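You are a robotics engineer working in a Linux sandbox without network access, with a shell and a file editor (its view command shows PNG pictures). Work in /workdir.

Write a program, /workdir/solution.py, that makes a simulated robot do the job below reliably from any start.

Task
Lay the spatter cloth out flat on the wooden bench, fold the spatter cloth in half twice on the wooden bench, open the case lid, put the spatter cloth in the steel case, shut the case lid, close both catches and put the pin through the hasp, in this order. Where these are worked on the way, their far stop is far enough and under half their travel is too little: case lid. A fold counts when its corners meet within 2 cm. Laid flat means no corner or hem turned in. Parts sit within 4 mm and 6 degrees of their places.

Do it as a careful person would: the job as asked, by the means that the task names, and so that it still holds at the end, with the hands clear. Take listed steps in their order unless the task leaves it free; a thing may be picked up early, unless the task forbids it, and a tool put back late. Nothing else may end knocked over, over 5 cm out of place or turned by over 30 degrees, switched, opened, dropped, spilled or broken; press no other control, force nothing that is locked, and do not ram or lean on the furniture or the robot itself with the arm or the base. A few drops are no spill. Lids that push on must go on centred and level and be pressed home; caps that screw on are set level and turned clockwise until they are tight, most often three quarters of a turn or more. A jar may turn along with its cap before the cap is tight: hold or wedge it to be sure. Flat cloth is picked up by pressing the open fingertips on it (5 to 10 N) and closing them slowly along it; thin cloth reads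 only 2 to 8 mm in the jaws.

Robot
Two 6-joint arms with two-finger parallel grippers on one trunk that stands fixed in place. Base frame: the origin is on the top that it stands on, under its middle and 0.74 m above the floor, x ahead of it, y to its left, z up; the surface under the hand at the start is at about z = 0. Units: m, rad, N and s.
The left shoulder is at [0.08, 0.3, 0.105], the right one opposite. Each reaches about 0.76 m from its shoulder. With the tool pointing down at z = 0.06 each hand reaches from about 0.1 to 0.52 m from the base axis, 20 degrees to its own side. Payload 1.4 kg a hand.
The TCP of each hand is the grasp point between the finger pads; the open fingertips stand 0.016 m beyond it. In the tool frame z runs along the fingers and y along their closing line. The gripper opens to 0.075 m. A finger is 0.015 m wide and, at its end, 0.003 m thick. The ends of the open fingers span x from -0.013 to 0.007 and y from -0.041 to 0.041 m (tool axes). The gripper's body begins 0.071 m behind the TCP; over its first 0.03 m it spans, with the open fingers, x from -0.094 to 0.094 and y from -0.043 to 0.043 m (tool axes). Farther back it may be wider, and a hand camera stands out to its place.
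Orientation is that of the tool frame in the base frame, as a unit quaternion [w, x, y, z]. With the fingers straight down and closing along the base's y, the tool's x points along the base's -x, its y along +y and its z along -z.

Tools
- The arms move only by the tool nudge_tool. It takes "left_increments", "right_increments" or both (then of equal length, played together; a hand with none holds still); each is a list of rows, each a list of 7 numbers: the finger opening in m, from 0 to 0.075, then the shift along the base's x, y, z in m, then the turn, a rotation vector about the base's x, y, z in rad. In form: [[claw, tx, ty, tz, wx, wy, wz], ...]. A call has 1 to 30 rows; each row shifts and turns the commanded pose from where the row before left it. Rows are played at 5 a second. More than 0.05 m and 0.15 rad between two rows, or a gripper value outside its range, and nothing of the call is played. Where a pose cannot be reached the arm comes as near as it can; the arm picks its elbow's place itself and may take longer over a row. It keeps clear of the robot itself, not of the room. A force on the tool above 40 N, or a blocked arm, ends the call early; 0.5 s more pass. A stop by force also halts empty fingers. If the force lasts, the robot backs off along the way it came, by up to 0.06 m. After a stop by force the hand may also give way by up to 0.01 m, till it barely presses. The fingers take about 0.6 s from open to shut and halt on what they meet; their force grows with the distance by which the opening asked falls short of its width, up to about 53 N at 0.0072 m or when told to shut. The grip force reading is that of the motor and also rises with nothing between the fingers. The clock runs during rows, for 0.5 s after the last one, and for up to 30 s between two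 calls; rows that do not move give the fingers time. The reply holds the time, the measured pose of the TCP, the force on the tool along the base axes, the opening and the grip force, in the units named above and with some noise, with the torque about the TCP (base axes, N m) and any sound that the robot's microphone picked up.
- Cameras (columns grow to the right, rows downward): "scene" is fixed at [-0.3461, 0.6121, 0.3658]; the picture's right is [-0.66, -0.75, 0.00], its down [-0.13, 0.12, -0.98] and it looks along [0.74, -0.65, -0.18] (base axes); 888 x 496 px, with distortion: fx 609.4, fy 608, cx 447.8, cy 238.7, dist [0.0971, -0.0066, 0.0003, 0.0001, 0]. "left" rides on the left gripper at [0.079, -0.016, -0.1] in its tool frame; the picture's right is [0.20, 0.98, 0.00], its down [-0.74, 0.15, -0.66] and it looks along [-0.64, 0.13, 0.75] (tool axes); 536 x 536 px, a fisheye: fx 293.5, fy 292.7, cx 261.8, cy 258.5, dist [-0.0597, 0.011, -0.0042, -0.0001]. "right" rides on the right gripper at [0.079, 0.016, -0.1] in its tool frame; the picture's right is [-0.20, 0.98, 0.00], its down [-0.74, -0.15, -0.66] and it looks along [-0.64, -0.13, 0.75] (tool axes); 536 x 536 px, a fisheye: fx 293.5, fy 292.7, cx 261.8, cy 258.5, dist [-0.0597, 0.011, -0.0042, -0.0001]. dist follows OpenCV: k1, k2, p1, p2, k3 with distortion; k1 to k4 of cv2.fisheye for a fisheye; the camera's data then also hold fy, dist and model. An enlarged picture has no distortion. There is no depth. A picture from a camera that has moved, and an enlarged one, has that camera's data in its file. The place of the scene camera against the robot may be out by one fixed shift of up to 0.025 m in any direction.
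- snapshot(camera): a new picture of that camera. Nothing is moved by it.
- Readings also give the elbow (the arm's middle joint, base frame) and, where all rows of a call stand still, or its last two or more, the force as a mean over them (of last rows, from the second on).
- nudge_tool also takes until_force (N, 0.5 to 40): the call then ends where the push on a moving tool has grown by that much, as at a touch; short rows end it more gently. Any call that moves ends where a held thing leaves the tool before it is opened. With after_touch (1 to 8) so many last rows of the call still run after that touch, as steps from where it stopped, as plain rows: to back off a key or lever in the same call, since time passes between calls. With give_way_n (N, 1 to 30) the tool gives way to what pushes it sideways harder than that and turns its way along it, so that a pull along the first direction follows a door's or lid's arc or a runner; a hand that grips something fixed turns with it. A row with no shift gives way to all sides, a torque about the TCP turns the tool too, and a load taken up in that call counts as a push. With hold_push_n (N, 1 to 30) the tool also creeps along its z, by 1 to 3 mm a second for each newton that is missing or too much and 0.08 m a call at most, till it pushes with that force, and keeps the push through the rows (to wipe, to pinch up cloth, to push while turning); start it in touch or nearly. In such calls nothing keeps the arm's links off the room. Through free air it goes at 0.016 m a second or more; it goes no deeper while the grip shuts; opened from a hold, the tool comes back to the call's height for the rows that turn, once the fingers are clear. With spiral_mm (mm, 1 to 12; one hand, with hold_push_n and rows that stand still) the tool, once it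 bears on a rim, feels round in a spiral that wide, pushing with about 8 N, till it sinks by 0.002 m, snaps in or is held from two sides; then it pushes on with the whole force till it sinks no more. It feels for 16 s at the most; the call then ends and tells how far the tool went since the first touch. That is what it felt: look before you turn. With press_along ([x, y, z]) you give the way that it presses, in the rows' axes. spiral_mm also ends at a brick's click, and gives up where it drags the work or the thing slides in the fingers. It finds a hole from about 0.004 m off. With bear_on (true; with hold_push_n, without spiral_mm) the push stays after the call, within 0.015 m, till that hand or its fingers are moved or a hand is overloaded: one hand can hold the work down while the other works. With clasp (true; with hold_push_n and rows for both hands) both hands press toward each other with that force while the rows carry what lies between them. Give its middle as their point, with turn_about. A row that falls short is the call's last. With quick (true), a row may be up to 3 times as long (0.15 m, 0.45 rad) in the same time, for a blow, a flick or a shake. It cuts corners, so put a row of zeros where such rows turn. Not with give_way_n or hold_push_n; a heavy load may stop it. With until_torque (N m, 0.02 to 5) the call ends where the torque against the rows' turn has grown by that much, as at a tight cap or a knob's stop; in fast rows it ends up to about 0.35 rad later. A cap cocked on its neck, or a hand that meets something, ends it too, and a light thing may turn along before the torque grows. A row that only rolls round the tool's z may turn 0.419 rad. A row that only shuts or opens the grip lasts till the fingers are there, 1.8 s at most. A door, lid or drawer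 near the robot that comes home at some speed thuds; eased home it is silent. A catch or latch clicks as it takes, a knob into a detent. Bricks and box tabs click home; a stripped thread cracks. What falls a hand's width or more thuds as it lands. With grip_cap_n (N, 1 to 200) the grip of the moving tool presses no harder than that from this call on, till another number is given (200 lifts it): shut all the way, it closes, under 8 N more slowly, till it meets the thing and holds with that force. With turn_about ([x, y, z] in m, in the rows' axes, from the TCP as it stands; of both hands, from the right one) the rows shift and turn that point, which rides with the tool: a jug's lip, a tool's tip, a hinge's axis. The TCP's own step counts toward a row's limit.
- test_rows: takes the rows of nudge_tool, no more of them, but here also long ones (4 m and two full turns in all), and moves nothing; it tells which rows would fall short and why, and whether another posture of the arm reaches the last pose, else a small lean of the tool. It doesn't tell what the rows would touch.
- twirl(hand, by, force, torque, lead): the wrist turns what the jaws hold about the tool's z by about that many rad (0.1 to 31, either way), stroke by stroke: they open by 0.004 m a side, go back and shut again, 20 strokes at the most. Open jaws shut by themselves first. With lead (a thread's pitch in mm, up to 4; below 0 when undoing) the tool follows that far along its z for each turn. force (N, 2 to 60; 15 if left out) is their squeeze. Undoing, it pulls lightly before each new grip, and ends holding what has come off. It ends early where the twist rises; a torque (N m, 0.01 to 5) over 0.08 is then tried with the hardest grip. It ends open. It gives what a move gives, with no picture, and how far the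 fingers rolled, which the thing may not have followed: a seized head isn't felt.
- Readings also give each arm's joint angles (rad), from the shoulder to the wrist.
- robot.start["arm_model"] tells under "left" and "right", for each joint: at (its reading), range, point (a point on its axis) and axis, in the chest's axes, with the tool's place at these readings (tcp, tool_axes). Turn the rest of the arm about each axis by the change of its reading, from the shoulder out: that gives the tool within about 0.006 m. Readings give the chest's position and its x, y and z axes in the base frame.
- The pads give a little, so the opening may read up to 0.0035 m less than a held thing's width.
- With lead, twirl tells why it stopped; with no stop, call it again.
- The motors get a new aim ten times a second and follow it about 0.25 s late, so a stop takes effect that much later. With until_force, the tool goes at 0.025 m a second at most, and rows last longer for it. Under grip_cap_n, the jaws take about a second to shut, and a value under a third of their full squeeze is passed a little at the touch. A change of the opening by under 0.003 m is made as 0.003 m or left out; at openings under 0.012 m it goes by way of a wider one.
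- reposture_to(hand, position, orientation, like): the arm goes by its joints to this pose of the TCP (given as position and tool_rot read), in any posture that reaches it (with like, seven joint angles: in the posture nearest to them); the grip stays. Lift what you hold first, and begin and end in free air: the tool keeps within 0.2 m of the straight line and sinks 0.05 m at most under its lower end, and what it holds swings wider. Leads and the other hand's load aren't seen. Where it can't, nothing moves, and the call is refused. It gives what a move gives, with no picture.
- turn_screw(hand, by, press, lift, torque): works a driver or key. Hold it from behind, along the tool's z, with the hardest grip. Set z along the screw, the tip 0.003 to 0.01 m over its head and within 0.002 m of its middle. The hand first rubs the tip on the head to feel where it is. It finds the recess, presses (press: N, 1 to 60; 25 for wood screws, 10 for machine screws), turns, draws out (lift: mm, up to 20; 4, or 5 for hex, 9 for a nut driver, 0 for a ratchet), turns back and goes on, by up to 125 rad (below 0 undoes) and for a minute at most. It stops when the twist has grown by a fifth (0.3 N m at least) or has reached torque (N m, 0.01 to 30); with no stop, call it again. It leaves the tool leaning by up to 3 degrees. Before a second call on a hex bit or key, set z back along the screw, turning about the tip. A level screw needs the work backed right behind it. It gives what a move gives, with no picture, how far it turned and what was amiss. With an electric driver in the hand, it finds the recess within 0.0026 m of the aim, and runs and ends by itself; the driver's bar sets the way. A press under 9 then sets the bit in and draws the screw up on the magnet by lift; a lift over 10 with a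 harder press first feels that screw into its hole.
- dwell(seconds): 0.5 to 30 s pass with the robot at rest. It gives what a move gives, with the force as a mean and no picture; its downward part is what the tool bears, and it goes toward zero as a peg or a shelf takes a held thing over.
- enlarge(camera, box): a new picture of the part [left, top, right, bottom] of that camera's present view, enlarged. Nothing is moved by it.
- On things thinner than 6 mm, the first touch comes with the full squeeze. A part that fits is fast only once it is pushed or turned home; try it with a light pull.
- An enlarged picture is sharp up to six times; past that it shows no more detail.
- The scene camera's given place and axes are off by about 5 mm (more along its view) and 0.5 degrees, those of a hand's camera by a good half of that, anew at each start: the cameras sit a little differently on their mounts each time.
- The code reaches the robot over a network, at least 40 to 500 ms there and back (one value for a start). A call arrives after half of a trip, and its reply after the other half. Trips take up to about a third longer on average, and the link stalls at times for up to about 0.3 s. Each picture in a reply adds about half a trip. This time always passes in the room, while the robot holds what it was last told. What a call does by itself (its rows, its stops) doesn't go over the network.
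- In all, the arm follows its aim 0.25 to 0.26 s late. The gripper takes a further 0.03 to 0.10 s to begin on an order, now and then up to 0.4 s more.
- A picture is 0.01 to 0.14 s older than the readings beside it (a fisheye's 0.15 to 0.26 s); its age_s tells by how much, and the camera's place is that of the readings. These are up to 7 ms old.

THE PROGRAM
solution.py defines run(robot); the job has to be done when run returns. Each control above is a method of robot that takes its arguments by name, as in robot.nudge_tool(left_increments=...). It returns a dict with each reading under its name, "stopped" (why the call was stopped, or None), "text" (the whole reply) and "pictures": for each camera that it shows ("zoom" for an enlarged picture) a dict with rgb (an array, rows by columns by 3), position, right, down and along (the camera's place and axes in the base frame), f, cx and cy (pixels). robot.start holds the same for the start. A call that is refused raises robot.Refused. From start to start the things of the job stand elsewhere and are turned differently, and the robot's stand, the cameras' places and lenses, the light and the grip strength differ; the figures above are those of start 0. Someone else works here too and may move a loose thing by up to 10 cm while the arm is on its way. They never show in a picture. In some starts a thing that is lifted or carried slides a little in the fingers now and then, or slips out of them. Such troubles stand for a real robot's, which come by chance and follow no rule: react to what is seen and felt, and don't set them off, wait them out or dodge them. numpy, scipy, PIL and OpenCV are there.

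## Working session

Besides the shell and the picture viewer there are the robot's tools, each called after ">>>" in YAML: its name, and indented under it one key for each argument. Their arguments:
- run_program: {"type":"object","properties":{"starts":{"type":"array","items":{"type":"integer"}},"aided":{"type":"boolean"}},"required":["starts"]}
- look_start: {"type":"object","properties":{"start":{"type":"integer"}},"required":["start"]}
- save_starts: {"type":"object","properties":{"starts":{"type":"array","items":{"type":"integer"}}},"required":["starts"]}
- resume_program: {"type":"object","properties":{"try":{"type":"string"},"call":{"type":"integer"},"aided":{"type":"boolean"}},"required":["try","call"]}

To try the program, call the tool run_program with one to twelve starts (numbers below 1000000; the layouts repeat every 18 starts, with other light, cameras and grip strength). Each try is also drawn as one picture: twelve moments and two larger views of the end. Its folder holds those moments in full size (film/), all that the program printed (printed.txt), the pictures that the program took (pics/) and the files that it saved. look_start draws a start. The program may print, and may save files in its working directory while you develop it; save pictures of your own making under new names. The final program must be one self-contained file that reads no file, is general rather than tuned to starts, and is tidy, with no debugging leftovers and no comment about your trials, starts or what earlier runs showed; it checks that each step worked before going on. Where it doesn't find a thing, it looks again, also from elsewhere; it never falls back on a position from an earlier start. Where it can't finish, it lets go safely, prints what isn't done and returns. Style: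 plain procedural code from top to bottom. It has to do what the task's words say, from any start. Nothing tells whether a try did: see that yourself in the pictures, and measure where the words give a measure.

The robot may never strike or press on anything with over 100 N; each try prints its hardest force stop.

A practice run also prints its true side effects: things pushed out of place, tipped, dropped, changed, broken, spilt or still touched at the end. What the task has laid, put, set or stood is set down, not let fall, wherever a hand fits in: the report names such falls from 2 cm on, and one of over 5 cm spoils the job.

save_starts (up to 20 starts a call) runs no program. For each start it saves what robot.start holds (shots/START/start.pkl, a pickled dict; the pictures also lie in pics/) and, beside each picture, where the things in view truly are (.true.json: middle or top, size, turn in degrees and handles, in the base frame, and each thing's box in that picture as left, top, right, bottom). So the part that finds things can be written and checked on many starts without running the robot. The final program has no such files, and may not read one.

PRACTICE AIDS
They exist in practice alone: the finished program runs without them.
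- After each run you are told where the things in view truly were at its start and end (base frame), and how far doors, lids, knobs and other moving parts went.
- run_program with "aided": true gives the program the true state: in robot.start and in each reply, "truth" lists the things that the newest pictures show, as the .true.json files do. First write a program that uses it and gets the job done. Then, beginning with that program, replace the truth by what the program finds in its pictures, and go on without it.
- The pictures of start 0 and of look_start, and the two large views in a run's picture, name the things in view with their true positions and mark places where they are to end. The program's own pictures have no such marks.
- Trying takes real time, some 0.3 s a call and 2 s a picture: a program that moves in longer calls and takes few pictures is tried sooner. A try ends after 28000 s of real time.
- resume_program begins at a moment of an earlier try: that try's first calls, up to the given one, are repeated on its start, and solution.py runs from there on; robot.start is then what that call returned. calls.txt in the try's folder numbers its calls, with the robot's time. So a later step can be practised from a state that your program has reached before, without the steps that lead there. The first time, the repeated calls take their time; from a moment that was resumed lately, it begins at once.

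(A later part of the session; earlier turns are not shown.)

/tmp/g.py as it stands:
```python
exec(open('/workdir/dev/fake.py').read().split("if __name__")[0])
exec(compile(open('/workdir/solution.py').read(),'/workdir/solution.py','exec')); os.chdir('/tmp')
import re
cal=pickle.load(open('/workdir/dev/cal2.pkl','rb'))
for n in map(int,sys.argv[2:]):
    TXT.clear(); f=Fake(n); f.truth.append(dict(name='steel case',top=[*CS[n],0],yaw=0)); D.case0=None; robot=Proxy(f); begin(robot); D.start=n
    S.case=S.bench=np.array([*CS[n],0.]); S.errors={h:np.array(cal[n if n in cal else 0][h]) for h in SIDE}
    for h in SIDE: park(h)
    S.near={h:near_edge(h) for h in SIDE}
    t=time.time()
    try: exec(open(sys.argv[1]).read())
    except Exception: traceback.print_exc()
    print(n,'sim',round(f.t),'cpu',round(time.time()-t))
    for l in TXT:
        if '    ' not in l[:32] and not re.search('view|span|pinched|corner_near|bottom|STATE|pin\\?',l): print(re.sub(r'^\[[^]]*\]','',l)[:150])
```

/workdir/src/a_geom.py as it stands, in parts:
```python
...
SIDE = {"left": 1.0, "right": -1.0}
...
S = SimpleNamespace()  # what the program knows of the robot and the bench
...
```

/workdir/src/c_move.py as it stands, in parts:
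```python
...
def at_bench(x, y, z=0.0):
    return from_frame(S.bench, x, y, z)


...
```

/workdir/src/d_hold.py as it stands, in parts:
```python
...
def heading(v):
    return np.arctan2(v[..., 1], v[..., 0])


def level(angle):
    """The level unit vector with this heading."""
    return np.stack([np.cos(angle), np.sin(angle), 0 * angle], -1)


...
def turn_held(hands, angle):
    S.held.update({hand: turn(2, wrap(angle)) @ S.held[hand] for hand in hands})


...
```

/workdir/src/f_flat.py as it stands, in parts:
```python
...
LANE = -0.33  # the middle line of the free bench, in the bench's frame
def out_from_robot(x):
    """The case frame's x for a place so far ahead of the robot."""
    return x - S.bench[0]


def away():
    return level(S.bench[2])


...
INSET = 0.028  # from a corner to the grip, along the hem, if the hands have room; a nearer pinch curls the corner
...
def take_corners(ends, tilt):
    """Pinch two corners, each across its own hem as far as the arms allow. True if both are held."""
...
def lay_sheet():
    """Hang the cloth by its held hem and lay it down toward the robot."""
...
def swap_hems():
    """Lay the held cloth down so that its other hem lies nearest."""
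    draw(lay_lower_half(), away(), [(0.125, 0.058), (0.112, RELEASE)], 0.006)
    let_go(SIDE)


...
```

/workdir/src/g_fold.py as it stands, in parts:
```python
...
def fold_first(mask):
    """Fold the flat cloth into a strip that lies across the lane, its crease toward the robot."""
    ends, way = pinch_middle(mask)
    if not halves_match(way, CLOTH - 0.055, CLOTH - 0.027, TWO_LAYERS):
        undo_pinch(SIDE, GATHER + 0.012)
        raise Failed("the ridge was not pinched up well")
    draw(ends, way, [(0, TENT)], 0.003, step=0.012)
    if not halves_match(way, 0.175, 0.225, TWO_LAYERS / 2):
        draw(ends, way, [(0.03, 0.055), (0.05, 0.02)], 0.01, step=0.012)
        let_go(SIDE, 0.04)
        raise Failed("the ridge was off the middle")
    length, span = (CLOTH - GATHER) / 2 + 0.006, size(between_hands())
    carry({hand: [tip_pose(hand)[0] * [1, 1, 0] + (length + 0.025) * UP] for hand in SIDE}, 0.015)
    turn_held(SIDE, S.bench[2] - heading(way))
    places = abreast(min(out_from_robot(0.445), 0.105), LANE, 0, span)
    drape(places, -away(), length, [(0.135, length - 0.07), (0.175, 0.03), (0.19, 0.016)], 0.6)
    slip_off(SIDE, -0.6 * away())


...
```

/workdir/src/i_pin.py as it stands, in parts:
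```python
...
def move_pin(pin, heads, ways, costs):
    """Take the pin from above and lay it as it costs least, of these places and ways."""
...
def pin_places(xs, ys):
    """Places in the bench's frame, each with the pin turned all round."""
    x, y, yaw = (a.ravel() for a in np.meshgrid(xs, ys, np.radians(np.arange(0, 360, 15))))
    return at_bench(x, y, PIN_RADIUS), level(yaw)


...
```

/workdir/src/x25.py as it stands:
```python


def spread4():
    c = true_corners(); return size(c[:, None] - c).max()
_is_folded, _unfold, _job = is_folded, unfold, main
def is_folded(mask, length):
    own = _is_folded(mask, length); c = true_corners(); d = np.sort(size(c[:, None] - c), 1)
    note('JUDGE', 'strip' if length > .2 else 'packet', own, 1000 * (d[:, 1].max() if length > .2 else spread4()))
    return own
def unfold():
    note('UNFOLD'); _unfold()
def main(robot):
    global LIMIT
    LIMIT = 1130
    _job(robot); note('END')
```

```bash
cd /workdir; sed -i 's/LIMIT = 1130/LIMIT = 1200/' src/x25.py; python3 dev/mk.py x25; cat /tmp/s11.py; echo ---; cat /tmp/s12.py; echo ---; timeout 200 python3 /tmp/g.py /tmp/s11.py 1 2>&1 | tail -30
```

```text
def holds(h): return True
_w=width
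WID=[.004]
def width(h): return max(_w(h),WID[0])
def fakemask(x0,x1,y0,y1):
    m=np.zeros((len(MAP_X),len(MAP_Y)),np.uint8); m[np.ix_((MAP_X>x0)&(MAP_X<x1),(MAP_Y>y0)&(MAP_Y<y1))]=1; return m
_h=hems_about; _e=on_edge
def hems_about(v,w,i,o,at): _h(v,w,i,o,at); return (.152,.152) if at==.03 else (.08,.084) if at==.06 else ((.1,.1) if tip_pose("left")[0][2]>.04 else (.131,.131)) if at<0 else (.12,.12)
def on_edge(v,e,i):
    try: _e(v,e,i)
    except Failed: pass
    return e
def true_corners(): return np.array([at_bench(out_from_robot(.37),-.25)]*4)
look('right'); S.trim=dict.fromkeys(SIDE,0.); S.tilt=dict(left=.03,right=-.06)
x0=min(out_from_robot(.445),.105)-.21
MASKS=[fakemask(x0,x0+.155,-.44,-.24),fakemask(x0,x0+.155,-.485,-.175),fakemask(x0,x0+.155,-.485,-.175),fakemask(out_from_robot(.22),out_from_robot(.38),-.425,-.265),fakemask(x0,x0+.155,-.485,-.175)]
def survey(m): park('left'); park('right'); return [],MASKS.pop(0)
_rr=raise_ridge; OK=[False,True]
def raise_ridge(p,w): _rr(p,w); return OK.pop(0)
def stretch(m): return .26
for name,job in dict(f1=lambda:fold_first(fakemask(x0-.06,x0+.243,-.483,-.18)),f2=lambda:print(fold_second()),
   op=lambda:(WID.__setitem__(0,.0023),unfold(),WID.__setitem__(0,.004)), 
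   st=lambda:(setattr(S,'lid_open',True),lay_in_case(take_packet(fakemask(out_from_robot(.22),out_from_robot(.38),-.425,-.265),.011)))).items():
    note('JOB',name); job(); park('left'); park('right')
---
ends={h:dict(point=at_bench(-.12,LANE+SIDE[h]*.12),inward=level(-SIDE[h]*np.pi/4),seen=True,rough=0) for h in SIDE}
pull_out(ends)
drag({'right':(at_bench(-.1,-.3),at_bench(0,-.3))})
push_back({h:at_bench(-.25,LANE+SIDE[h]*.15) for h in SIDE})
S.held={h:tip_pose(h)[1] for h in SIDE}; let_go(SIDE)
S.lid_open=True
note(lies_in_case())
S.lid_open=False
push_catch(.07)
---
 closed 0.004
 hems right [129.1667,78.5] true [-81.0,-81.0,-81.0,-81.0] 0.004
 carry right room 0.3502 clear 0.04311 jump 0.04943 z [-0.03,-0.01,-1.0] y [-0.01,1.0,-0.01]
 hems right [129.1667,78.9615] true [-80.0,-80.0,-80.0,-80.0] 0.004
 MISS2 4 164
 carry right room 0.3502 clear 0.04477 jump 0.03918 z [-0.04,-0.02,-1.0] y [-0.01,1.0,-0.02]
 carry right room 0.2539 clear 0.04445 jump 0.05841 z [-0.03,-0.01,-1.0] y [-0.01,1.0,-0.01]
 folded? [0.309,0.154] 1.01
 JUDGE strip True 0
 ridge2 0.002901 [0.0,-0.025,-0.9997] [0.215,-0.2355,0.0]
 hems right [110.725,94.5] true [-80.0,-80.0,-80.0,-80.0] 0.068
 on_edge right 25.82
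 carry right room 0.491 clear 0.01768 jump 0.04712 z [-0.05,-0.07,-1.0] y [-0.0,1.0,-0.07]
 hems right [131.6136,110.0417] true [-80.0,-80.0,-80.0,-80.0] 0.004
 closed 0.004
 hems right [129.1667,78.5] true [-81.0,-81.0,-81.0,-81.0] 0.004
 carry right room 0.3498 clear 0.04311 jump 0.05023 z [-0.03,-0.01,-1.0] y [-0.01,1.0,-0.01]
 hems right [129.1667,78.5] true [-80.0,-80.0,-80.0,-80.0] 0.004
 MISS2 4 164
 carry right room 0.1304 clear 0.04619 jump 0.07471 z [0.13,0.14,-0.98] y [-0.01,0.99,0.14]
 carry right room 0.1304 clear 0.05168 jump 0.1114 z [0.03,0.18,-0.98] y [-0.0,0.98,0.18]
 carry right room 0.1468 clear 0.097 jump 0.0201 z [-0.03,-0.02,-1.0] y [-0.01,1.0,-0.02]
 carry right room 0.1579 clear 0.04145 jump 0.03375 z [-0.04,0.55,-0.83] y [0.01,0.83,0.55]
 lean [0.0038,0.5522,-0.8337]
 carry right room 0.1482 clear 0.04145 jump 0.04679 z [-0.01,0.51,-0.86] y [0.0,0.86,0.51]
 folded? [0.159,0.159] 1.013
 JUDGE packet True 0
 JOB op
 UNFOLD
 open_strip 0.462
```

```bash
cd /workdir; python3 - <<'E'
def sub(f,a,b):
    s=open(f).read(); assert s.count(a)==1,(f,a,s.count(a)); open(f,'w').write(s.replace(a,b))
sub('src/g_fold.py','''    turn_held(SIDE, S.bench[2] - heading(way))
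    swap_hems()''','''    turn_held(SIDE, S.bench[2] - heading(way))
    S.inset = min(inset, INSET)
    swap_hems()''')
E
python3 dev/mk.py x25; timeout 300 python3 /tmp/g.py /tmp/s11.py 1 2>&1 | tail -32 | cut -c1-120; cat > /tmp/s13.py <<'E'
_w=width
def width(h): return max(_w(h),.004)
def pin_seen(h,p): return p
pin=SimpleNamespace(head=at_bench(-.075,-.18,.0075),way=level(.14))
heads, ways = pin_places([max(-0.19, out_from_robot(0.14))], [-0.08, -0.04, 0])
move_pin(pin, heads, ways, np.maximum(ways @ away(), 0))
print([l[-150:] for l in TXT if 'move_pin/shift' in l])
ends={h:dict(point=at_bench(-.12,LANE+SIDE[h]*.125),inward=level(-SIDE[h]*np.pi/4),seen=True,rough=0) for h in SIDE}
def is_bare(*a): return False
def corner_near(*a): return None
print(take_corners(ends,0),S.inset); lay_sheet()
E
timeout 200 python3 /tmp/g.py /tmp/s13.py 1 2>&1 | cut -c1-400 | tail -20
```

```text
 carry right room 0.1304 clear 0.04619 jump 0.07471 z [0.13,0.14,-0.98] y [-0.01,0.99,0.14]
 carry right room 0.1304 clear 0.05168 jump 0.1114 z [0.03,0.18,-0.98] y [-0.0,0.98,0.18]
 carry right room 0.1468 clear 0.097 jump 0.0201 z [-0.03,-0.02,-1.0] y [-0.01,1.0,-0.02]
 carry right room 0.1579 clear 0.04145 jump 0.03375 z [-0.04,0.55,-0.83] y [0.01,0.83,0.55]
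 lean [0.0038,0.5522,-0.8337]
 carry right room 0.1482 clear 0.04145 jump 0.04679 z [-0.01,0.51,-0.86] y [0.0,0.86,0.51]
 folded? [0.159,0.159] 1.013
 JUDGE packet True 0
 JOB op
 UNFOLD
 open_strip 0.462
 carry left room 0.1338 clear 0.0158 jump 0.1272 z [0.63,-0.46,-0.62] y [0.74,0.12,0.67]
 carry right room 0.1363 clear 0.0307 jump 0.1234 z [0.57,-0.06,-0.82] y [-0.82,-0.01,-0.57]
 carry left room 0.14 clear 0.03499 jump 0.07116 z [0.55,-0.46,-0.7] y [0.82,0.17,0.54]
 carry right room 0.1013 clear 0.05396 jump 0.3923 z [0.63,-0.11,-0.77] y [-0.67,0.43,-0.61]
 carry left room 0.1452 clear 0.02901 jump 0.05065 z [0.35,-0.26,-0.9] y [0.94,0.14,0.32]
 carry right room 0.1013 clear 0.0278 jump 0.08342 z [-0.1,-0.06,-0.99] y [-0.99,-0.01,0.1]
 carry left room 0.1517 clear 0.0243 jump 0.02801 z [0.12,-0.23,-0.97] y [0.99,0.13,0.1]
 carry right room 0.1628 clear 0.0243 jump 0.04897 z [-0.12,-0.06,-0.99] y [-0.99,-0.01,0.13]
 carry left room 0.1496 clear 0.0243 jump 0.05663 z [0.27,-0.26,-0.93] y [0.96,0.12,0.24]
 carry right room 0.1909 clear 0.0243 jump 0.04712 z [-0.07,-0.06,-1.0] y [-1.0,-0.02,0.07]
 JOB st
 take_packet 0.02553 0.75 [0.05,0.6808,-0.7308] 0.011
 on_edge right -16
 closed 0.004
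 carry right room 0.1275 clear 0.01464 jump 0.2104 z [0.38,-0.01,-0.93] y [-0.01,1.0,-0.01]
 carry right room 0.1275 clear 0.02272 jump 0.2523 z [0.12,0.51,-0.85] y [0.01,0.86,0.51]
 carry right room 0.1469 clear 0.01969 jump 0.00849 z [0.12,0.49,-0.86] y [0.02,0.87,0.49]
 carry right room 0.144 clear 0.01969 jump 0.03796 z [0.07,0.21,-0.97] y [0.01,0.98,0.21]
 carry right room 0.1495 clear 0.01458 jump 0.09222 z [0.05,0.01,-1.0] y [-0.04,1.0,0.01]
 lean [0.0675,0.0397,-0.9969]
 carry right room 0.1367 clear 0.01458 jump 0.2071 z [0.02,0.25,-0.97] y [-0.01,0.97,0.25]
LIMIT right [ 1.4929  0.6379  1.1592  1.5369  0.1194 -0.6054] [0.1317 0.0442 0.0957]
[]
True 0.022499999999999992
1 sim 77 cpu 7
 move_pin right 2.821 [0.036,-0.5,-0.2] [-0.075,-0.18,0.0075] [-0.18,-0.08,0.0075]
 take 1.033 1 0 0
 carry left room 0.1386 clear 0.03046 jump 0.1972 z [0.77,-0.44,-0.46] y [0.56,0.1,0.82]
 carry right room 0.1402 clear 0.02647 jump 0.1753 z [0.54,0.32,-0.78] y [-0.84,0.11,-0.54]
 carry left room 0.1456 clear 0.1032 jump 0.1391 z [0.74,-0.39,-0.55] y [0.61,0.03,0.79]
 carry right room 0.0865 clear 0.1032 jump 0.06064 z [0.52,0.32,-0.79] y [-0.85,0.1,-0.51]
 carry left room 0.1456 clear 0.03945 jump 0.109 z [0.02,-0.23,-0.97] y [1.0,-0.05,0.03]
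 carry right room 0.1404 clear 0.02624 jump 0.1051 z [-0.24,0.35,-0.91] y [-0.95,0.12,0.3]
 carry left room 0.3249 clear 0.02586 jump 0.06088 z [0.03,-0.25,-0.97] y [1.0,-0.04,0.04]
 carry right room 0.09937 clear 0.02586 jump 0.3987 z [-0.08,-0.17,-0.98] y [-0.67,0.74,-0.07]
```

>>> run_program:
  starts: [218,221,226,227,230,231,225,232,220,229,224,233]
  aided: true

```text
start 218: the program ran to its end; ended at 915 s after 520 calls; force stops 0; side effects: none; picture: runs/051_start218/film.png
truly, at the start (base frame, m): spatter cloth middle [0.256, -0.228, 0.018], its own corners [[0.28, -0.148, 0.001], [0.352, -0.274, 0.001], [0.302, -0.223, 0.034], [0.147, -0.174, 0.001]], 28% lying open; wooden bench top [0.245, 0.2, 0.0], turned 90.0 degrees; case lid middle [0.32, 0.088, 0.054], turned to -0.0 degrees (shut 0.0, open 102.0); steel case top [0.32, 0.095, 0.004], turned 0.0 degrees; locking pin middle [0.157, -0.052, 0.008], turned -169.0 degrees; bracket rib middle [0.385, 0.34, 0.041], turned -90.0 degrees; box leaflet middle [0.539, -0.31, 0.133], turned -90.0 degrees; clamp nut middle [0.295, 0.332, 0.022], turned -90.0 degrees; clamp strap middle [0.325, 0.39, 0.025], turned -90.0 degrees; clamp strap middle [0.325, 0.446, 0.025], turned -90.0 degrees; clamp nut middle [0.22, 0.332, 0.022], turned -90.0 degrees; heel pin middle [0.21, 0.39, 0.025], turned -90.0 degrees; steel case middle [0.306, 0.083, 0.025], turned 0.0 degrees; tee weld sample middle [0.245, -0.465, 0.022], turned -90.0 degrees; heel pin middle [0.21, 0.446, 0.025], turned -90.0 degrees; far case catch middle [0.39, -0.053, 0.03], turned to 50.0 degrees (shut 0.0, open 50.0)
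truly, at the end (base frame, m): case lid middle [0.32, 0.088, 0.054], turned to -0.0 degrees (shut 0.0, open 102.0); locking pin middle [0.321, -0.03, 0.05], turned 151.0 degrees; clamp nut middle [0.295, 0.332, 0.022], turned -90.0 degrees; clamp nut middle [0.22, 0.332, 0.022], turned -90.0 degrees; heel pin middle [0.21, 0.39, 0.025], turned -90.0 degrees; stop pin middle [0.15, 0.334, 0.035], turned -90.0 degrees; clamp strap middle [0.325, 0.39, 0.025], turned -90.0 degrees; bracket rib middle [0.385, 0.34, 0.041], turned -90.0 degrees; stop pin middle [0.15, 0.39, 0.035], turned -90.0 degrees; heel pin middle [0.21, 0.446, 0.025], turned -90.0 degrees; clamp strap middle [0.325, 0.446, 0.025], turned -90.0 degrees; stop pin middle [0.15, 0.446, 0.035], turned -90.0 degrees; tee weld sample middle [0.245, -0.465, 0.022], turned -90.0 degrees; butt weld sample middle [0.16, -0.439, 0.018], turned -90.0 degrees; lap weld sample middle [0.16, -0.502, 0.018], turned -90.0 degrees; box leaflet middle [0.539, -0.31, 0.133], turned -90.0 degrees
truly, parts that move: case lid turns from 0 (shut) to 102 (open) degrees: -0 at the start, -0 to 102 on the way, -0 at the end; far case catch turns from 0 (shut) to 50 (open) degrees: 50 at the start, -0 to 50 on the way, 0 at the end; near case catch turns from 0 (shut) to 50 (open) degrees: 50 at the start, 0 to 50 on the way, 0 at the end
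Done.

start 221: the program ran to its end; ended at 1205 s after 673 calls; force stops 0; side effects: none; picture: runs/051_start221/film.png
truly, at the start (base frame, m): spatter cloth middle [0.294, -0.177, 0.019], its own corners [[0.355, -0.13, 0.001], [0.34, -0.278, 0.001], [0.326, -0.223, 0.036], [0.23, -0.07, 0.001]], 27% lying open; wooden bench top [0.245, 0.2, 0.0], turned 90.0 degrees; case lid middle [0.32, 0.088, 0.054], turned to -0.0 degrees (shut 0.0, open 102.0); steel case top [0.32, 0.095, 0.004], turned 0.0 degrees; locking pin middle [0.11, 0.028, 0.008], turned 2.0 degrees; bracket rib middle [0.385, 0.34, 0.041], turned -90.0 degrees; box leaflet middle [0.539, -0.31, 0.133], turned -90.0 degrees; clamp nut middle [0.295, 0.332, 0.022], turned -90.0 degrees; clamp strap middle [0.325, 0.39, 0.025], turned -90.0 degrees; clamp strap middle [0.325, 0.446, 0.025], turned -90.0 degrees; clamp nut middle [0.22, 0.332, 0.022], turned -90.0 degrees; heel pin middle [0.21, 0.39, 0.025], turned -90.0 degrees; steel case middle [0.306, 0.083, 0.025], turned 0.0 degrees; tee weld sample middle [0.245, -0.465, 0.022], turned -90.0 degrees; heel pin middle [0.21, 0.446, 0.025], turned -90.0 degrees; far case catch middle [0.39, -0.053, 0.03], turned to 50.0 degrees (shut 0.0, open 50.0)
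truly, at the end (base frame, m): spatter cloth middle [0.276, -0.249, 0.002], its own corners [[0.429, -0.399, 0.001], [0.406, -0.094, 0.004], [0.134, -0.099, 0.015], [0.133, -0.391, 0.001]], 94% lying open; wooden bench top [0.245, 0.2, 0.0], turned 90.0 degrees; case lid middle [0.32, 0.088, 0.054], turned to -0.0 degrees (shut 0.0, open 102.0); locking pin middle [0.11, 0.028, 0.008], turned 2.0 degrees; butt weld sample middle [0.16, -0.439, 0.018], turned -90.0 degrees; near case catch middle [0.25, -0.053, 0.03], turned to 50.0 degrees (shut 0.0, open 50.0); tee weld sample middle [0.245, -0.465, 0.022], turned -90.0 degrees; lap weld sample middle [0.16, -0.502, 0.018], turned -90.0 degrees; pipe weld sample middle [0.16, -0.568, 0.022], turned -90.0 degrees; corner weld sample middle [0.245, -0.545, 0.022], turned -90.0 degrees; far case catch middle [0.39, -0.053, 0.03], turned to 50.0 degrees (shut 0.0, open 50.0); steel case middle [0.306, 0.083, 0.025], turned 0.0 degrees; box leaflet middle [0.539, -0.31, 0.133], turned -90.0 degrees; stop pin middle [0.15, 0.334, 0.035], turned -90.0 degrees; clamp nut middle [0.22, 0.332, 0.022], turned -90.0 degrees
truly, parts that move: case lid turns from 0 (shut) to 102 (open) degrees: -0 at the start, -0 to -0 on the way, -0 at the end; far case catch turns from 0 (shut) to 50 (open) degrees: 50 at the start, 50 to 50 on the way, 50 at the end; near case catch turns from 0 (shut) to 50 (open) degrees: 50 at the start, 50 to 50 on the way, 50 at the end
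Stopped: time. Not done: lay the cloth flat and fold it twice, open the lid, put the cloth in the case, shut the lid, close the catches, put the pin through the hasp.

start 226: the program ran to its end; ended at 653 s after 415 calls; force stops 0; side effects: none; picture: runs/051_start226/film.png
truly, at the start (base frame, m): spatter cloth middle [0.332, -0.211, 0.019], its own corners [[0.383, -0.148, 0.001], [0.397, -0.301, 0.001], [0.374, -0.216, 0.053], [0.266, -0.121, 0.001]], 27% lying open; wooden bench top [0.345, 0.2, 0.0], turned 90.0 degrees; case lid middle [0.42, 0.088, 0.054], turned to -0.0 degrees (shut 0.0, open 102.0); steel case top [0.42, 0.095, 0.004], turned 0.0 degrees; clamp nut middle [0.395, 0.332, 0.022], turned -90.0 degrees; bracket rib middle [0.485, 0.34, 0.041], turned -90.0 degrees; clamp nut middle [0.32, 0.332, 0.022], turned -90.0 degrees; clamp strap middle [0.425, 0.39, 0.025], turned -90.0 degrees; heel pin middle [0.31, 0.39, 0.025], turned -90.0 degrees; stop pin middle [0.25, 0.334, 0.035], turned -90.0 degrees; clamp strap middle [0.425, 0.446, 0.025], turned -90.0 degrees; stop pin middle [0.25, 0.39, 0.035], turned -90.0 degrees; heel pin middle [0.31, 0.446, 0.025], turned -90.0 degrees; tee weld sample middle [0.345, -0.465, 0.022], turned -90.0 degrees; butt weld sample middle [0.26, -0.439, 0.018], turned -90.0 degrees; stop pin middle [0.25, 0.446, 0.035], turned -90.0 degrees
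truly, at the end (base frame, m): spatter cloth middle [0.293, -0.227, 0.005], its own corners [[0.358, -0.146, 0.003], [0.376, -0.174, 0.005], [0.363, -0.155, 0.001], [0.351, -0.146, 0.001]], 28% lying open; wooden bench top [0.345, 0.2, 0.0], turned 90.0 degrees; case lid middle [0.42, 0.239, 0.168], turned to 102.0 degrees (shut 0.0, open 102.0); steel case top [0.42, 0.095, 0.004], turned 0.0 degrees; locking pin middle [0.121, 0.057, 0.008], turned 117.0 degrees; far case catch middle [0.49, -0.053, 0.03], turned to 50.0 degrees (shut 0.0, open 50.0); stop pin middle [0.25, 0.39, 0.035], turned -90.0 degrees; stop pin middle [0.25, 0.334, 0.035], turned -90.0 degrees; near case catch middle [0.35, -0.053, 0.03], turned to 50.0 degrees (shut 0.0, open 50.0); stop pin middle [0.25, 0.446, 0.035], turned -90.0 degrees; heel pin middle [0.31, 0.39, 0.025], turned -90.0 degrees; heel pin middle [0.31, 0.446, 0.025], turned -90.0 degrees; clamp nut middle [0.32, 0.332, 0.022], turned -90.0 degrees; steel case middle [0.406, 0.084, 0.025], turned 0.0 degrees; clamp nut middle [0.395, 0.332, 0.022], turned -90.0 degrees; clamp strap middle [0.425, 0.39, 0.025], turned -90.0 degrees
truly, parts that move: case lid turns from 0 (shut) to 102 (open) degrees: -0 at the start, -0 to 102 on the way, 102 at the end; near case catch turns from 0 (shut) to 50 (open) degrees: 50 at the start, 50 to 50 on the way, 50 at the end; far case catch turns from 0 (shut) to 50 (open) degrees: 50 at the start, 50 to 50 on the way, 50 at the end
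Stopped: the cloth is not in the case. Not done: put the cloth in the case, shut the lid, close the catches, put the pin through the hasp.

start 227: the program ran to its end; ended at 920 s after 497 calls; force stops 0; side effects: none; picture: runs/051_start227/film.png
truly, at the start (base frame, m): spatter cloth middle [0.309, -0.2, 0.018], its own corners [[0.342, -0.131, 0.001], [0.406, -0.266, 0.001], [0.344, -0.217, 0.056], [0.205, -0.13, 0.001]], 28% lying open; wooden bench top [0.245, 0.2, 0.0], turned 90.0 degrees; case lid middle [0.32, 0.088, 0.054], turned to -0.0 degrees (shut 0.0, open 102.0); steel case top [0.32, 0.095, 0.004], turned 0.0 degrees; locking pin middle [0.121, 0.053, 0.008], turned 83.0 degrees; bracket rib middle [0.385, 0.34, 0.041], turned -90.0 degrees; box leaflet middle [0.539, -0.31, 0.133], turned -90.0 degrees; clamp nut middle [0.295, 0.332, 0.022], turned -90.0 degrees; clamp strap middle [0.325, 0.39, 0.025], turned -90.0 degrees; clamp strap middle [0.325, 0.446, 0.025], turned -90.0 degrees; clamp nut middle [0.22, 0.332, 0.022], turned -90.0 degrees; heel pin middle [0.21, 0.39, 0.025], turned -90.0 degrees; steel case middle [0.306, 0.083, 0.025], turned 0.0 degrees; tee weld sample middle [0.245, -0.465, 0.022], turned -90.0 degrees; heel pin middle [0.21, 0.446, 0.025], turned -90.0 degrees; far case catch middle [0.39, -0.053, 0.03], turned to 50.0 degrees (shut 0.0, open 50.0)
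truly, at the end (base frame, m): wooden bench top [0.245, 0.2, 0.0], turned 90.0 degrees; case lid middle [0.32, 0.088, 0.054], turned to -0.0 degrees (shut 0.0, open 102.0); locking pin middle [0.32, -0.031, 0.05], turned 79.0 degrees; clamp nut middle [0.295, 0.332, 0.022], turned -90.0 degrees; clamp nut middle [0.22, 0.332, 0.022], turned -90.0 degrees; heel pin middle [0.21, 0.39, 0.025], turned -90.0 degrees; clamp strap middle [0.325, 0.39, 0.025], turned -90.0 degrees; stop pin middle [0.15, 0.334, 0.035], turned -90.0 degrees; bracket rib middle [0.385, 0.34, 0.041], turned -90.0 degrees; stop pin middle [0.15, 0.39, 0.035], turned -90.0 degrees; heel pin middle [0.21, 0.446, 0.025], turned -90.0 degrees; clamp strap middle [0.325, 0.446, 0.025], turned -90.0 degrees; stop pin middle [0.15, 0.446, 0.035], turned -90.0 degrees; tee weld sample middle [0.245, -0.465, 0.022], turned -90.0 degrees; butt weld sample middle [0.16, -0.439, 0.018], turned -90.0 degrees; lap weld sample middle [0.16, -0.502, 0.018], turned -90.0 degrees
truly, parts that move: case lid turns from 0 (shut) to 102 (open) degrees: -0 at the start, -0 to 102 on the way, -0 at the end; far case catch turns from 0 (shut) to 50 (open) degrees: 50 at the start, -0 to 50 on the way, 0 at the end; near case catch turns from 0 (shut) to 50 (open) degrees: 50 at the start, 0 to 50 on the way, 0 at the end
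Done.

start 230: the program ran to its end; ended at 1056 s after 640 calls; force stops 0; side effects: none; picture: runs/051_start230/film.png
truly, at the start (base frame, m): spatter cloth middle [0.247, -0.263, 0.019], its own corners [[0.269, -0.196, 0.001], [0.327, -0.336, 0.001], [0.301, -0.287, 0.027], [0.137, -0.184, 0.001]], 27% lying open; wooden bench top [0.245, 0.2, 0.0], turned 90.0 degrees; case lid middle [0.32, 0.088, 0.054], turned to -0.0 degrees (shut 0.0, open 102.0); steel case top [0.32, 0.095, 0.004], turned 0.0 degrees; locking pin middle [0.139, 0.125, 0.008], turned -170.0 degrees; bracket rib middle [0.385, 0.34, 0.041], turned -90.0 degrees; box leaflet middle [0.539, -0.31, 0.133], turned -90.0 degrees; clamp nut middle [0.295, 0.332, 0.022], turned -90.0 degrees; clamp strap middle [0.325, 0.39, 0.025], turned -90.0 degrees; clamp strap middle [0.325, 0.446, 0.025], turned -90.0 degrees; clamp nut middle [0.22, 0.332, 0.022], turned -90.0 degrees; heel pin middle [0.21, 0.39, 0.025], turned -90.0 degrees; steel case middle [0.306, 0.083, 0.025], turned 0.0 degrees; tee weld sample middle [0.245, -0.465, 0.022], turned -90.0 degrees; heel pin middle [0.21, 0.446, 0.025], turned -90.0 degrees; far case catch middle [0.39, -0.053, 0.03], turned to 50.0 degrees (shut 0.0, open 50.0)
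truly, at the end (base frame, m): case lid middle [0.32, 0.088, 0.054], turned to -0.0 degrees (shut 0.0, open 102.0); locking pin middle [0.321, -0.031, 0.05], turned 128.0 degrees; clamp nut middle [0.295, 0.332, 0.022], turned -90.0 degrees; clamp nut middle [0.22, 0.332, 0.022], turned -90.0 degrees; heel pin middle [0.21, 0.39, 0.025], turned -90.0 degrees; clamp strap middle [0.325, 0.39, 0.025], turned -90.0 degrees; stop pin middle [0.15, 0.334, 0.035], turned -90.0 degrees; bracket rib middle [0.385, 0.34, 0.041], turned -90.0 degrees; stop pin middle [0.15, 0.39, 0.035], turned -90.0 degrees; heel pin middle [0.21, 0.446, 0.025], turned -90.0 degrees; clamp strap middle [0.325, 0.446, 0.025], turned -90.0 degrees; stop pin middle [0.15, 0.446, 0.035], turned -90.0 degrees; tee weld sample middle [0.245, -0.465, 0.022], turned -90.0 degrees; butt weld sample middle [0.16, -0.439, 0.018], turned -90.0 degrees; lap weld sample middle [0.16, -0.502, 0.018], turned -90.0 degrees; box leaflet middle [0.539, -0.31, 0.133], turned -90.0 degrees
truly, parts that move: case lid turns from 0 (shut) to 102 (open) degrees: -0 at the start, -0 to 102 on the way, -0 at the end; far case catch turns from 0 (shut) to 50 (open) degrees: 50 at the start, -0 to 50 on the way, 0 at the end; near case catch turns from 0 (shut) to 50 (open) degrees: 50 at the start, 0 to 50 on the way, 0 at the end
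Done.

start 231: the program ran to its end; ended at 1204 s after 736 calls; force stops 1, the hardest at 40 N; side effects: none; picture: runs/051_start231/film.png
truly, at the start (base frame, m): spatter cloth middle [0.264, -0.205, 0.019], its own corners [[0.334, -0.161, 0.001], [0.322, -0.313, 0.001], [0.307, -0.221, 0.034], [0.185, -0.127, 0.001]], 28% lying open; wooden bench top [0.245, 0.2, 0.0], turned 90.0 degrees; case lid middle [0.32, 0.088, 0.054], turned to -0.0 degrees (shut 0.0, open 102.0); steel case top [0.32, 0.095, 0.004], turned 0.0 degrees; locking pin middle [0.08, 0.165, 0.008], turned 109.0 degrees; bracket rib middle [0.385, 0.34, 0.041], turned -90.0 degrees; box leaflet middle [0.539, -0.31, 0.133], turned -90.0 degrees; clamp nut middle [0.295, 0.332, 0.022], turned -90.0 degrees; clamp strap middle [0.325, 0.39, 0.025], turned -90.0 degrees; clamp strap middle [0.325, 0.446, 0.025], turned -90.0 degrees; clamp nut middle [0.22, 0.332, 0.022], turned -90.0 degrees; heel pin middle [0.21, 0.39, 0.025], turned -90.0 degrees; steel case middle [0.306, 0.083, 0.025], turned 0.0 degrees; tee weld sample middle [0.245, -0.465, 0.022], turned -90.0 degrees; heel pin middle [0.21, 0.446, 0.025], turned -90.0 degrees; stop pin middle [0.15, 0.334, 0.035], turned -90.0 degrees
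truly, at the end (base frame, m): wooden bench top [0.245, 0.2, 0.0], turned 90.0 degrees; case lid middle [0.32, 0.088, 0.054], turned to -0.0 degrees (shut 0.0, open 102.0); steel case top [0.32, 0.095, 0.004], turned 0.0 degrees; locking pin middle [0.076, 0.152, 0.008], turned 112.0 degrees; stop pin middle [0.15, 0.334, 0.035], turned -90.0 degrees; tee weld sample middle [0.245, -0.465, 0.022], turned -90.0 degrees; butt weld sample middle [0.16, -0.439, 0.018], turned -90.0 degrees; clamp nut middle [0.22, 0.332, 0.022], turned -90.0 degrees; near case catch middle [0.25, -0.031, 0.047], turned to 0.0 degrees (shut 0.0, open 50.0); stop pin middle [0.15, 0.39, 0.035], turned -90.0 degrees; lap weld sample middle [0.16, -0.502, 0.018], turned -90.0 degrees; steel case middle [0.306, 0.084, 0.025], turned 0.0 degrees; corner weld sample middle [0.245, -0.545, 0.022], turned -90.0 degrees; box leaflet middle [0.539, -0.31, 0.133], turned -90.0 degrees; heel pin middle [0.21, 0.39, 0.025], turned -90.0 degrees; clamp nut middle [0.295, 0.332, 0.022], turned -90.0 degrees
truly, parts that move: case lid turns from 0 (shut) to 102 (open) degrees: -0 at the start, -0 to 102 on the way, -0 at the end; near case catch turns from 0 (shut) to 50 (open) degrees: 50 at the start, 0 to 50 on the way, 0 at the end; far case catch turns from 0 (shut) to 50 (open) degrees: 50 at the start, -0 to 50 on the way, 0 at the end
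Stopped: time. Not done: put the pin through the hasp.

start 225: the program ran to its end; ended at 1181 s after 577 calls; force stops 0; side effects: none; picture: runs/051_start225/film.png
truly, at the start (base frame, m): spatter cloth middle [0.333, -0.223, 0.017], its own corners [[0.349, -0.159, 0.001], [0.426, -0.289, 0.001], [0.328, -0.169, 0.022], [0.223, -0.171, 0.001]], 27% lying open; wooden bench top [0.295, 0.2, 0.0], turned 90.0 degrees; case lid middle [0.37, 0.088, 0.054], turned to -0.0 degrees (shut 0.0, open 102.0); steel case top [0.37, 0.095, 0.004], turned 0.0 degrees; locking pin middle [0.316, -0.084, 0.008], turned -116.0 degrees; bracket rib middle [0.435, 0.34, 0.041], turned -90.0 degrees; clamp nut middle [0.345, 0.332, 0.022], turned -90.0 degrees; clamp strap middle [0.375, 0.39, 0.025], turned -90.0 degrees; clamp nut middle [0.27, 0.332, 0.022], turned -90.0 degrees; clamp strap middle [0.375, 0.446, 0.025], turned -90.0 degrees; heel pin middle [0.26, 0.39, 0.025], turned -90.0 degrees; box leaflet middle [0.589, -0.31, 0.133], turned -90.0 degrees; stop pin middle [0.2, 0.334, 0.035], turned -90.0 degrees; heel pin middle [0.26, 0.446, 0.025], turned -90.0 degrees; tee weld sample middle [0.295, -0.465, 0.022], turned -90.0 degrees; stop pin middle [0.2, 0.39, 0.035], turned -90.0 degrees
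truly, at the end (base frame, m): spatter cloth middle [0.374, 0.088, 0.016], its own corners [[0.432, 0.165, 0.007], [0.429, 0.168, 0.008], [0.433, 0.157, 0.005], [0.426, 0.163, 0.005]], 24% lying open; wooden bench top [0.295, 0.2, 0.0], turned 90.0 degrees; case lid middle [0.37, 0.089, 0.054], turned to -0.0 degrees (shut 0.0, open 102.0); steel case top [0.37, 0.095, 0.004], turned 0.0 degrees; locking pin middle [0.37, -0.031, 0.05], turned 118.0 degrees; stop pin middle [0.2, 0.334, 0.035], turned -90.0 degrees; clamp nut middle [0.27, 0.332, 0.022], turned -90.0 degrees; clamp nut middle [0.345, 0.332, 0.022], turned -90.0 degrees; butt weld sample middle [0.21, -0.439, 0.018], turned -90.0 degrees; clamp strap middle [0.375, 0.39, 0.025], turned -90.0 degrees; tee weld sample middle [0.295, -0.465, 0.022], turned -90.0 degrees; bracket rib middle [0.435, 0.34, 0.041], turned -90.0 degrees; lap weld sample middle [0.21, -0.502, 0.018], turned -90.0 degrees; corner weld sample middle [0.295, -0.545, 0.022], turned -90.0 degrees; pipe weld sample middle [0.21, -0.568, 0.022], turned -90.0 degrees; steel case middle [0.356, 0.084, 0.025], turned 0.0 degrees
truly, parts that move: case lid turns from 0 (shut) to 102 (open) degrees: -0 at the start, -0 to 102 on the way, -0 at the end; near case catch turns from 0 (shut) to 50 (open) degrees: 50 at the start, 0 to 50 on the way, 0 at the end; far case catch turns from 0 (shut) to 50 (open) degrees: 50 at the start, -0 to 50 on the way, 0 at the end
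Done.

start 232: the program ran to its end; ended at 676 s after 448 calls; force stops 0; side effects: none; picture: runs/051_start232/film.png
truly, at the start (base frame, m): spatter cloth middle [0.264, -0.169, 0.017], its own corners [[0.328, -0.117, 0.001], [0.316, -0.266, 0.001], [0.319, -0.186, 0.047], [0.198, -0.063, 0.001]], 28% lying open; wooden bench top [0.245, 0.25, 0.0], turned 90.0 degrees; case lid middle [0.32, 0.138, 0.054], turned to -0.0 degrees (shut 0.0, open 102.0); steel case top [0.32, 0.145, 0.004], turned 0.0 degrees; locking pin middle [0.174, 0.155, 0.008], turned -119.0 degrees; bracket rib middle [0.385, 0.39, 0.041], turned -90.0 degrees; box leaflet middle [0.539, -0.26, 0.133], turned -90.0 degrees; clamp nut middle [0.295, 0.382, 0.022], turned -90.0 degrees; clamp strap middle [0.325, 0.44, 0.025], turned -90.0 degrees; steel case middle [0.306, 0.133, 0.025], turned 0.0 degrees; clamp nut middle [0.22, 0.382, 0.022], turned -90.0 degrees; tee weld sample middle [0.245, -0.415, 0.022], turned -90.0 degrees; clamp strap middle [0.325, 0.496, 0.025], turned -90.0 degrees; corner weld sample middle [0.245, -0.495, 0.022], turned -90.0 degrees; stop pin middle [0.15, 0.384, 0.035], turned -90.0 degrees; butt weld sample middle [0.16, -0.389, 0.018], turned -90.0 degrees
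truly, at the end (base frame, m): wooden bench top [0.245, 0.25, 0.0], turned 90.0 degrees; case lid middle [0.32, 0.138, 0.054], turned to -0.0 degrees (shut 0.0, open 102.0); locking pin middle [0.321, 0.019, 0.05], turned 104.0 degrees; clamp nut middle [0.295, 0.382, 0.022], turned -90.0 degrees; clamp nut middle [0.22, 0.382, 0.022], turned -90.0 degrees; tee weld sample middle [0.245, -0.415, 0.022], turned -90.0 degrees; stop pin middle [0.15, 0.384, 0.035], turned -90.0 degrees; butt weld sample middle [0.16, -0.389, 0.018], turned -90.0 degrees; heel pin middle [0.21, 0.44, 0.025], turned -90.0 degrees; bracket rib middle [0.385, 0.39, 0.041], turned -90.0 degrees; clamp strap middle [0.325, 0.44, 0.025], turned -90.0 degrees; stop pin middle [0.15, 0.44, 0.035], turned -90.0 degrees; lap weld sample middle [0.16, -0.452, 0.018], turned -90.0 degrees; corner weld sample middle [0.245, -0.495, 0.022], turned -90.0 degrees; heel pin middle [0.21, 0.496, 0.025], turned -90.0 degrees; clamp strap middle [0.325, 0.496, 0.025], turned -90.0 degrees
truly, parts that move: case lid turns from 0 (shut) to 102 (open) degrees: -0 at the start, -0 to 102 on the way, -0 at the end; near case catch turns from 0 (shut) to 50 (open) degrees: 50 at the start, 0 to 50 on the way, 0 at the end; far case catch turns from 0 (shut) to 50 (open) degrees: 50 at the start, -0 to 50 on the way, 0 at the end
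Done.

start 220: the program ran to its end; ended at 817 s after 468 calls; force stops 0; side effects: none; picture: runs/051_start220/film.png
truly, at the start (base frame, m): spatter cloth middle [0.399, -0.202, 0.018], its own corners [[0.433, -0.127, 0.005], [0.494, -0.268, 0.001], [0.456, -0.222, 0.032], [0.278, -0.161, 0.001]], 29% lying open; wooden bench top [0.345, 0.2, 0.0], turned 90.0 degrees; case lid middle [0.42, 0.088, 0.054], turned to -0.0 degrees (shut 0.0, open 102.0); locking pin middle [0.189, 0.137, 0.008], turned 63.0 degrees; clamp nut middle [0.395, 0.332, 0.022], turned -90.0 degrees; bracket rib middle [0.485, 0.34, 0.041], turned -90.0 degrees; clamp nut middle [0.32, 0.332, 0.022], turned -90.0 degrees; clamp strap middle [0.425, 0.39, 0.025], turned -90.0 degrees; heel pin middle [0.31, 0.39, 0.025], turned -90.0 degrees; stop pin middle [0.25, 0.334, 0.035], turned -90.0 degrees; clamp strap middle [0.425, 0.446, 0.025], turned -90.0 degrees; stop pin middle [0.25, 0.39, 0.035], turned -90.0 degrees; heel pin middle [0.31, 0.446, 0.025], turned -90.0 degrees; tee weld sample middle [0.345, -0.465, 0.022], turned -90.0 degrees; butt weld sample middle [0.26, -0.439, 0.018], turned -90.0 degrees; stop pin middle [0.25, 0.446, 0.035], turned -90.0 degrees
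truly, at the end (base frame, m): wooden bench top [0.345, 0.2, 0.0], turned 90.0 degrees; case lid middle [0.42, 0.088, 0.054], turned to -0.0 degrees (shut 0.0, open 102.0); locking pin middle [0.42, -0.03, 0.05], turned 141.0 degrees; stop pin middle [0.25, 0.334, 0.035], turned -90.0 degrees; clamp nut middle [0.32, 0.332, 0.022], turned -90.0 degrees; butt weld sample middle [0.26, -0.439, 0.018], turned -90.0 degrees; clamp nut middle [0.395, 0.332, 0.022], turned -90.0 degrees; tee weld sample middle [0.345, -0.465, 0.022], turned -90.0 degrees; lap weld sample middle [0.26, -0.502, 0.018], turned -90.0 degrees; clamp strap middle [0.425, 0.39, 0.025], turned -90.0 degrees; bracket rib middle [0.485, 0.34, 0.041], turned -90.0 degrees; corner weld sample middle [0.345, -0.545, 0.022], turned -90.0 degrees; pipe weld sample middle [0.26, -0.568, 0.022], turned -90.0 degrees; steel case middle [0.406, 0.084, 0.025], turned 0.0 degrees; near case catch middle [0.35, -0.031, 0.047], turned to 0.0 degrees (shut 0.0, open 50.0); box leaflet middle [0.639, -0.31, 0.133], turned -90.0 degrees
truly, parts that move: case lid turns from 0 (shut) to 102 (open) degrees: -0 at the start, -0 to 102 on the way, -0 at the end; near case catch turns from 0 (shut) to 50 (open) degrees: 50 at the start, 0 to 50 on the way, 0 at the end; far case catch turns from 0 (shut) to 50 (open) degrees: 50 at the start, -0 to 50 on the way, 0 at the end
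Done.

start 229: the program ran to its end; ended at 820 s after 490 calls; force stops 0; side effects: none; picture: runs/051_start229/film.png
truly, at the start (base frame, m): spatter cloth middle [0.361, -0.21, 0.019], its own corners [[0.395, -0.155, 0.001], [0.424, -0.295, 0.001], [0.381, -0.17, 0.022], [0.274, -0.135, 0.001]], 24% lying open; wooden bench top [0.295, 0.25, 0.0], turned 90.0 degrees; case lid middle [0.37, 0.138, 0.054], turned to -0.0 degrees (shut 0.0, open 102.0); steel case top [0.37, 0.145, 0.004], turned 0.0 degrees; locking pin middle [0.31, -0.034, 0.008], turned -85.0 degrees; bracket rib middle [0.435, 0.39, 0.041], turned -90.0 degrees; clamp nut middle [0.345, 0.382, 0.022], turned -90.0 degrees; clamp strap middle [0.375, 0.44, 0.025], turned -90.0 degrees; clamp nut middle [0.27, 0.382, 0.022], turned -90.0 degrees; tee weld sample middle [0.295, -0.415, 0.022], turned -90.0 degrees; steel case middle [0.356, 0.133, 0.025], turned 0.0 degrees; box leaflet middle [0.589, -0.26, 0.133], turned -90.0 degrees; heel pin middle [0.26, 0.44, 0.025], turned -90.0 degrees; clamp strap middle [0.375, 0.496, 0.025], turned -90.0 degrees; butt weld sample middle [0.21, -0.389, 0.018], turned -90.0 degrees; stop pin middle [0.2, 0.384, 0.035], turned -90.0 degrees
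truly, at the end (base frame, m): spatter cloth middle [0.373, 0.134, 0.013], its own corners [[0.436, 0.21, 0.016], [0.44, 0.212, 0.025], [0.43, 0.202, 0.005], [0.427, 0.202, 0.007]], 26% lying open; wooden bench top [0.295, 0.25, 0.0], turned 90.0 degrees; case lid middle [0.37, 0.138, 0.054], turned to -0.0 degrees (shut 0.0, open 102.0); locking pin middle [0.37, 0.02, 0.05], turned -39.0 degrees; stop pin middle [0.2, 0.384, 0.035], turned -90.0 degrees; clamp nut middle [0.27, 0.382, 0.022], turned -90.0 degrees; butt weld sample middle [0.21, -0.389, 0.018], turned -90.0 degrees; clamp nut middle [0.345, 0.382, 0.022], turned -90.0 degrees; tee weld sample middle [0.295, -0.415, 0.022], turned -90.0 degrees; heel pin middle [0.26, 0.44, 0.025], turned -90.0 degrees; stop pin middle [0.2, 0.44, 0.035], turned -90.0 degrees; lap weld sample middle [0.21, -0.452, 0.018], turned -90.0 degrees; clamp strap middle [0.375, 0.44, 0.025], turned -90.0 degrees; bracket rib middle [0.435, 0.39, 0.041], turned -90.0 degrees; heel pin middle [0.26, 0.496, 0.025], turned -90.0 degrees; stop pin middle [0.2, 0.496, 0.035], turned -90.0 degrees
truly, parts that move: case lid turns from 0 (shut) to 102 (open) degrees: -0 at the start, -0 to 102 on the way, -0 at the end; near case catch turns from 0 (shut) to 50 (open) degrees: 50 at the start, 0 to 50 on the way, 0 at the end; far case catch turns from 0 (shut) to 50 (open) degrees: 50 at the start, -0 to 50 on the way, 0 at the end
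Done.

start 224: the program ran to its end; ended at 941 s after 535 calls; force stops 0; side effects: none; picture: runs/051_start224/film.png
truly, at the start (base frame, m): spatter cloth middle [0.272, -0.174, 0.015], its own corners [[0.309, -0.096, 0.001], [0.373, -0.231, 0.002], [0.261, -0.129, 0.036], [0.171, -0.112, 0.001]], 30% lying open; wooden bench top [0.245, 0.25, 0.0], turned 90.0 degrees; case lid middle [0.32, 0.138, 0.054], turned to -0.0 degrees (shut 0.0, open 102.0); steel case top [0.32, 0.145, 0.004], turned 0.0 degrees; locking pin middle [0.156, 0.009, 0.008], turned -34.0 degrees; bracket rib middle [0.385, 0.39, 0.041], turned -90.0 degrees; box leaflet middle [0.539, -0.26, 0.133], turned -90.0 degrees; clamp nut middle [0.295, 0.382, 0.022], turned -90.0 degrees; clamp strap middle [0.325, 0.44, 0.025], turned -90.0 degrees; steel case middle [0.306, 0.133, 0.025], turned 0.0 degrees; clamp nut middle [0.22, 0.382, 0.022], turned -90.0 degrees; tee weld sample middle [0.245, -0.415, 0.022], turned -90.0 degrees; clamp strap middle [0.325, 0.496, 0.025], turned -90.0 degrees; heel pin middle [0.21, 0.44, 0.025], turned -90.0 degrees; corner weld sample middle [0.245, -0.495, 0.022], turned -90.0 degrees; stop pin middle [0.15, 0.384, 0.035], turned -90.0 degrees
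truly, at the end (base frame, m): case lid middle [0.32, 0.138, 0.054], turned to -0.0 degrees (shut 0.0, open 102.0); locking pin middle [0.32, 0.02, 0.05], turned 83.0 degrees; clamp nut middle [0.295, 0.382, 0.022], turned -90.0 degrees; clamp nut middle [0.22, 0.382, 0.022], turned -90.0 degrees; stop pin middle [0.15, 0.384, 0.035], turned -90.0 degrees; tee weld sample middle [0.245, -0.415, 0.022], turned -90.0 degrees; bracket rib middle [0.385, 0.39, 0.041], turned -90.0 degrees; heel pin middle [0.21, 0.44, 0.025], turned -90.0 degrees; butt weld sample middle [0.16, -0.389, 0.018], turned -90.0 degrees; clamp strap middle [0.325, 0.44, 0.025], turned -90.0 degrees; stop pin middle [0.15, 0.44, 0.035], turned -90.0 degrees; lap weld sample middle [0.16, -0.452, 0.018], turned -90.0 degrees; heel pin middle [0.21, 0.496, 0.025], turned -90.0 degrees; corner weld sample middle [0.245, -0.495, 0.022], turned -90.0 degrees; clamp strap middle [0.325, 0.496, 0.025], turned -90.0 degrees; steel case middle [0.306, 0.134, 0.025], turned 0.0 degrees
truly, parts that move: case lid turns from 0 (shut) to 102 (open) degrees: -0 at the start, -0 to 102 on the way, -0 at the end; near case catch turns from 0 (shut) to 50 (open) degrees: 50 at the start, 0 to 50 on the way, 0 at the end; far case catch turns from 0 (shut) to 50 (open) degrees: 50 at the start, -0 to 50 on the way, 0 at the end
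Done.

start 233: the program ran to its end; ended at 805 s after 435 calls; force stops 0; side effects: none; picture: runs/051_start233/film.png
truly, at the start (base frame, m): spatter cloth middle [0.3, -0.147, 0.019], its own corners [[0.337, -0.094, 0.001], [0.374, -0.229, 0.001], [0.361, -0.15, 0.062], [0.203, -0.057, 0.001]], 27% lying open; wooden bench top [0.245, 0.3, 0.0], turned 90.0 degrees; case lid middle [0.32, 0.188, 0.054], turned to -0.0 degrees (shut 0.0, open 102.0); steel case top [0.32, 0.195, 0.004], turned 0.0 degrees; locking pin middle [0.078, 0.104, 0.008], turned -110.0 degrees; bracket rib middle [0.385, 0.44, 0.041], turned -90.0 degrees; box leaflet middle [0.539, -0.21, 0.133], turned -90.0 degrees; steel case middle [0.306, 0.183, 0.025], turned 0.0 degrees; clamp nut middle [0.295, 0.432, 0.022], turned -90.0 degrees; tee weld sample middle [0.245, -0.365, 0.022], turned -90.0 degrees; clamp strap middle [0.325, 0.49, 0.025], turned -90.0 degrees; corner weld sample middle [0.245, -0.445, 0.022], turned -90.0 degrees; clamp nut middle [0.22, 0.432, 0.022], turned -90.0 degrees; far case catch middle [0.39, 0.047, 0.03], turned to 50.0 degrees (shut 0.0, open 50.0); butt weld sample middle [0.16, -0.339, 0.018], turned -90.0 degrees; clamp strap middle [0.325, 0.546, 0.025], turned -90.0 degrees
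truly, at the end (base frame, m): wooden bench top [0.245, 0.3, 0.0], turned 90.0 degrees; case lid middle [0.32, 0.189, 0.054], turned to -0.0 degrees (shut 0.0, open 102.0); locking pin middle [0.32, 0.069, 0.05], turned 129.0 degrees; tee weld sample middle [0.245, -0.365, 0.022], turned -90.0 degrees; butt weld sample middle [0.16, -0.339, 0.018], turned -90.0 degrees; clamp nut middle [0.295, 0.432, 0.022], turned -90.0 degrees; clamp nut middle [0.22, 0.432, 0.022], turned -90.0 degrees; corner weld sample middle [0.245, -0.445, 0.022], turned -90.0 degrees; lap weld sample middle [0.16, -0.402, 0.018], turned -90.0 degrees; steel case middle [0.306, 0.184, 0.025], turned 0.0 degrees; stop pin middle [0.15, 0.434, 0.035], turned -90.0 degrees; bracket rib middle [0.385, 0.44, 0.041], turned -90.0 degrees; heel pin middle [0.21, 0.49, 0.025], turned -90.0 degrees; pipe weld sample middle [0.16, -0.468, 0.022], turned -90.0 degrees; clamp strap middle [0.325, 0.49, 0.025], turned -90.0 degrees; stop pin middle [0.15, 0.49, 0.035], turned -90.0 degrees
truly, parts that move: case lid turns from 0 (shut) to 102 (open) degrees: -0 at the start, -0 to 102 on the way, -0 at the end; far case catch turns from 0 (shut) to 50 (open) degrees: 50 at the start, -0 to 50 on the way, 0 at the end; near case catch turns from 0 (shut) to 50 (open) degrees: 50 at the start, -0 to 50 on the way, 0 at the end
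Done.
```

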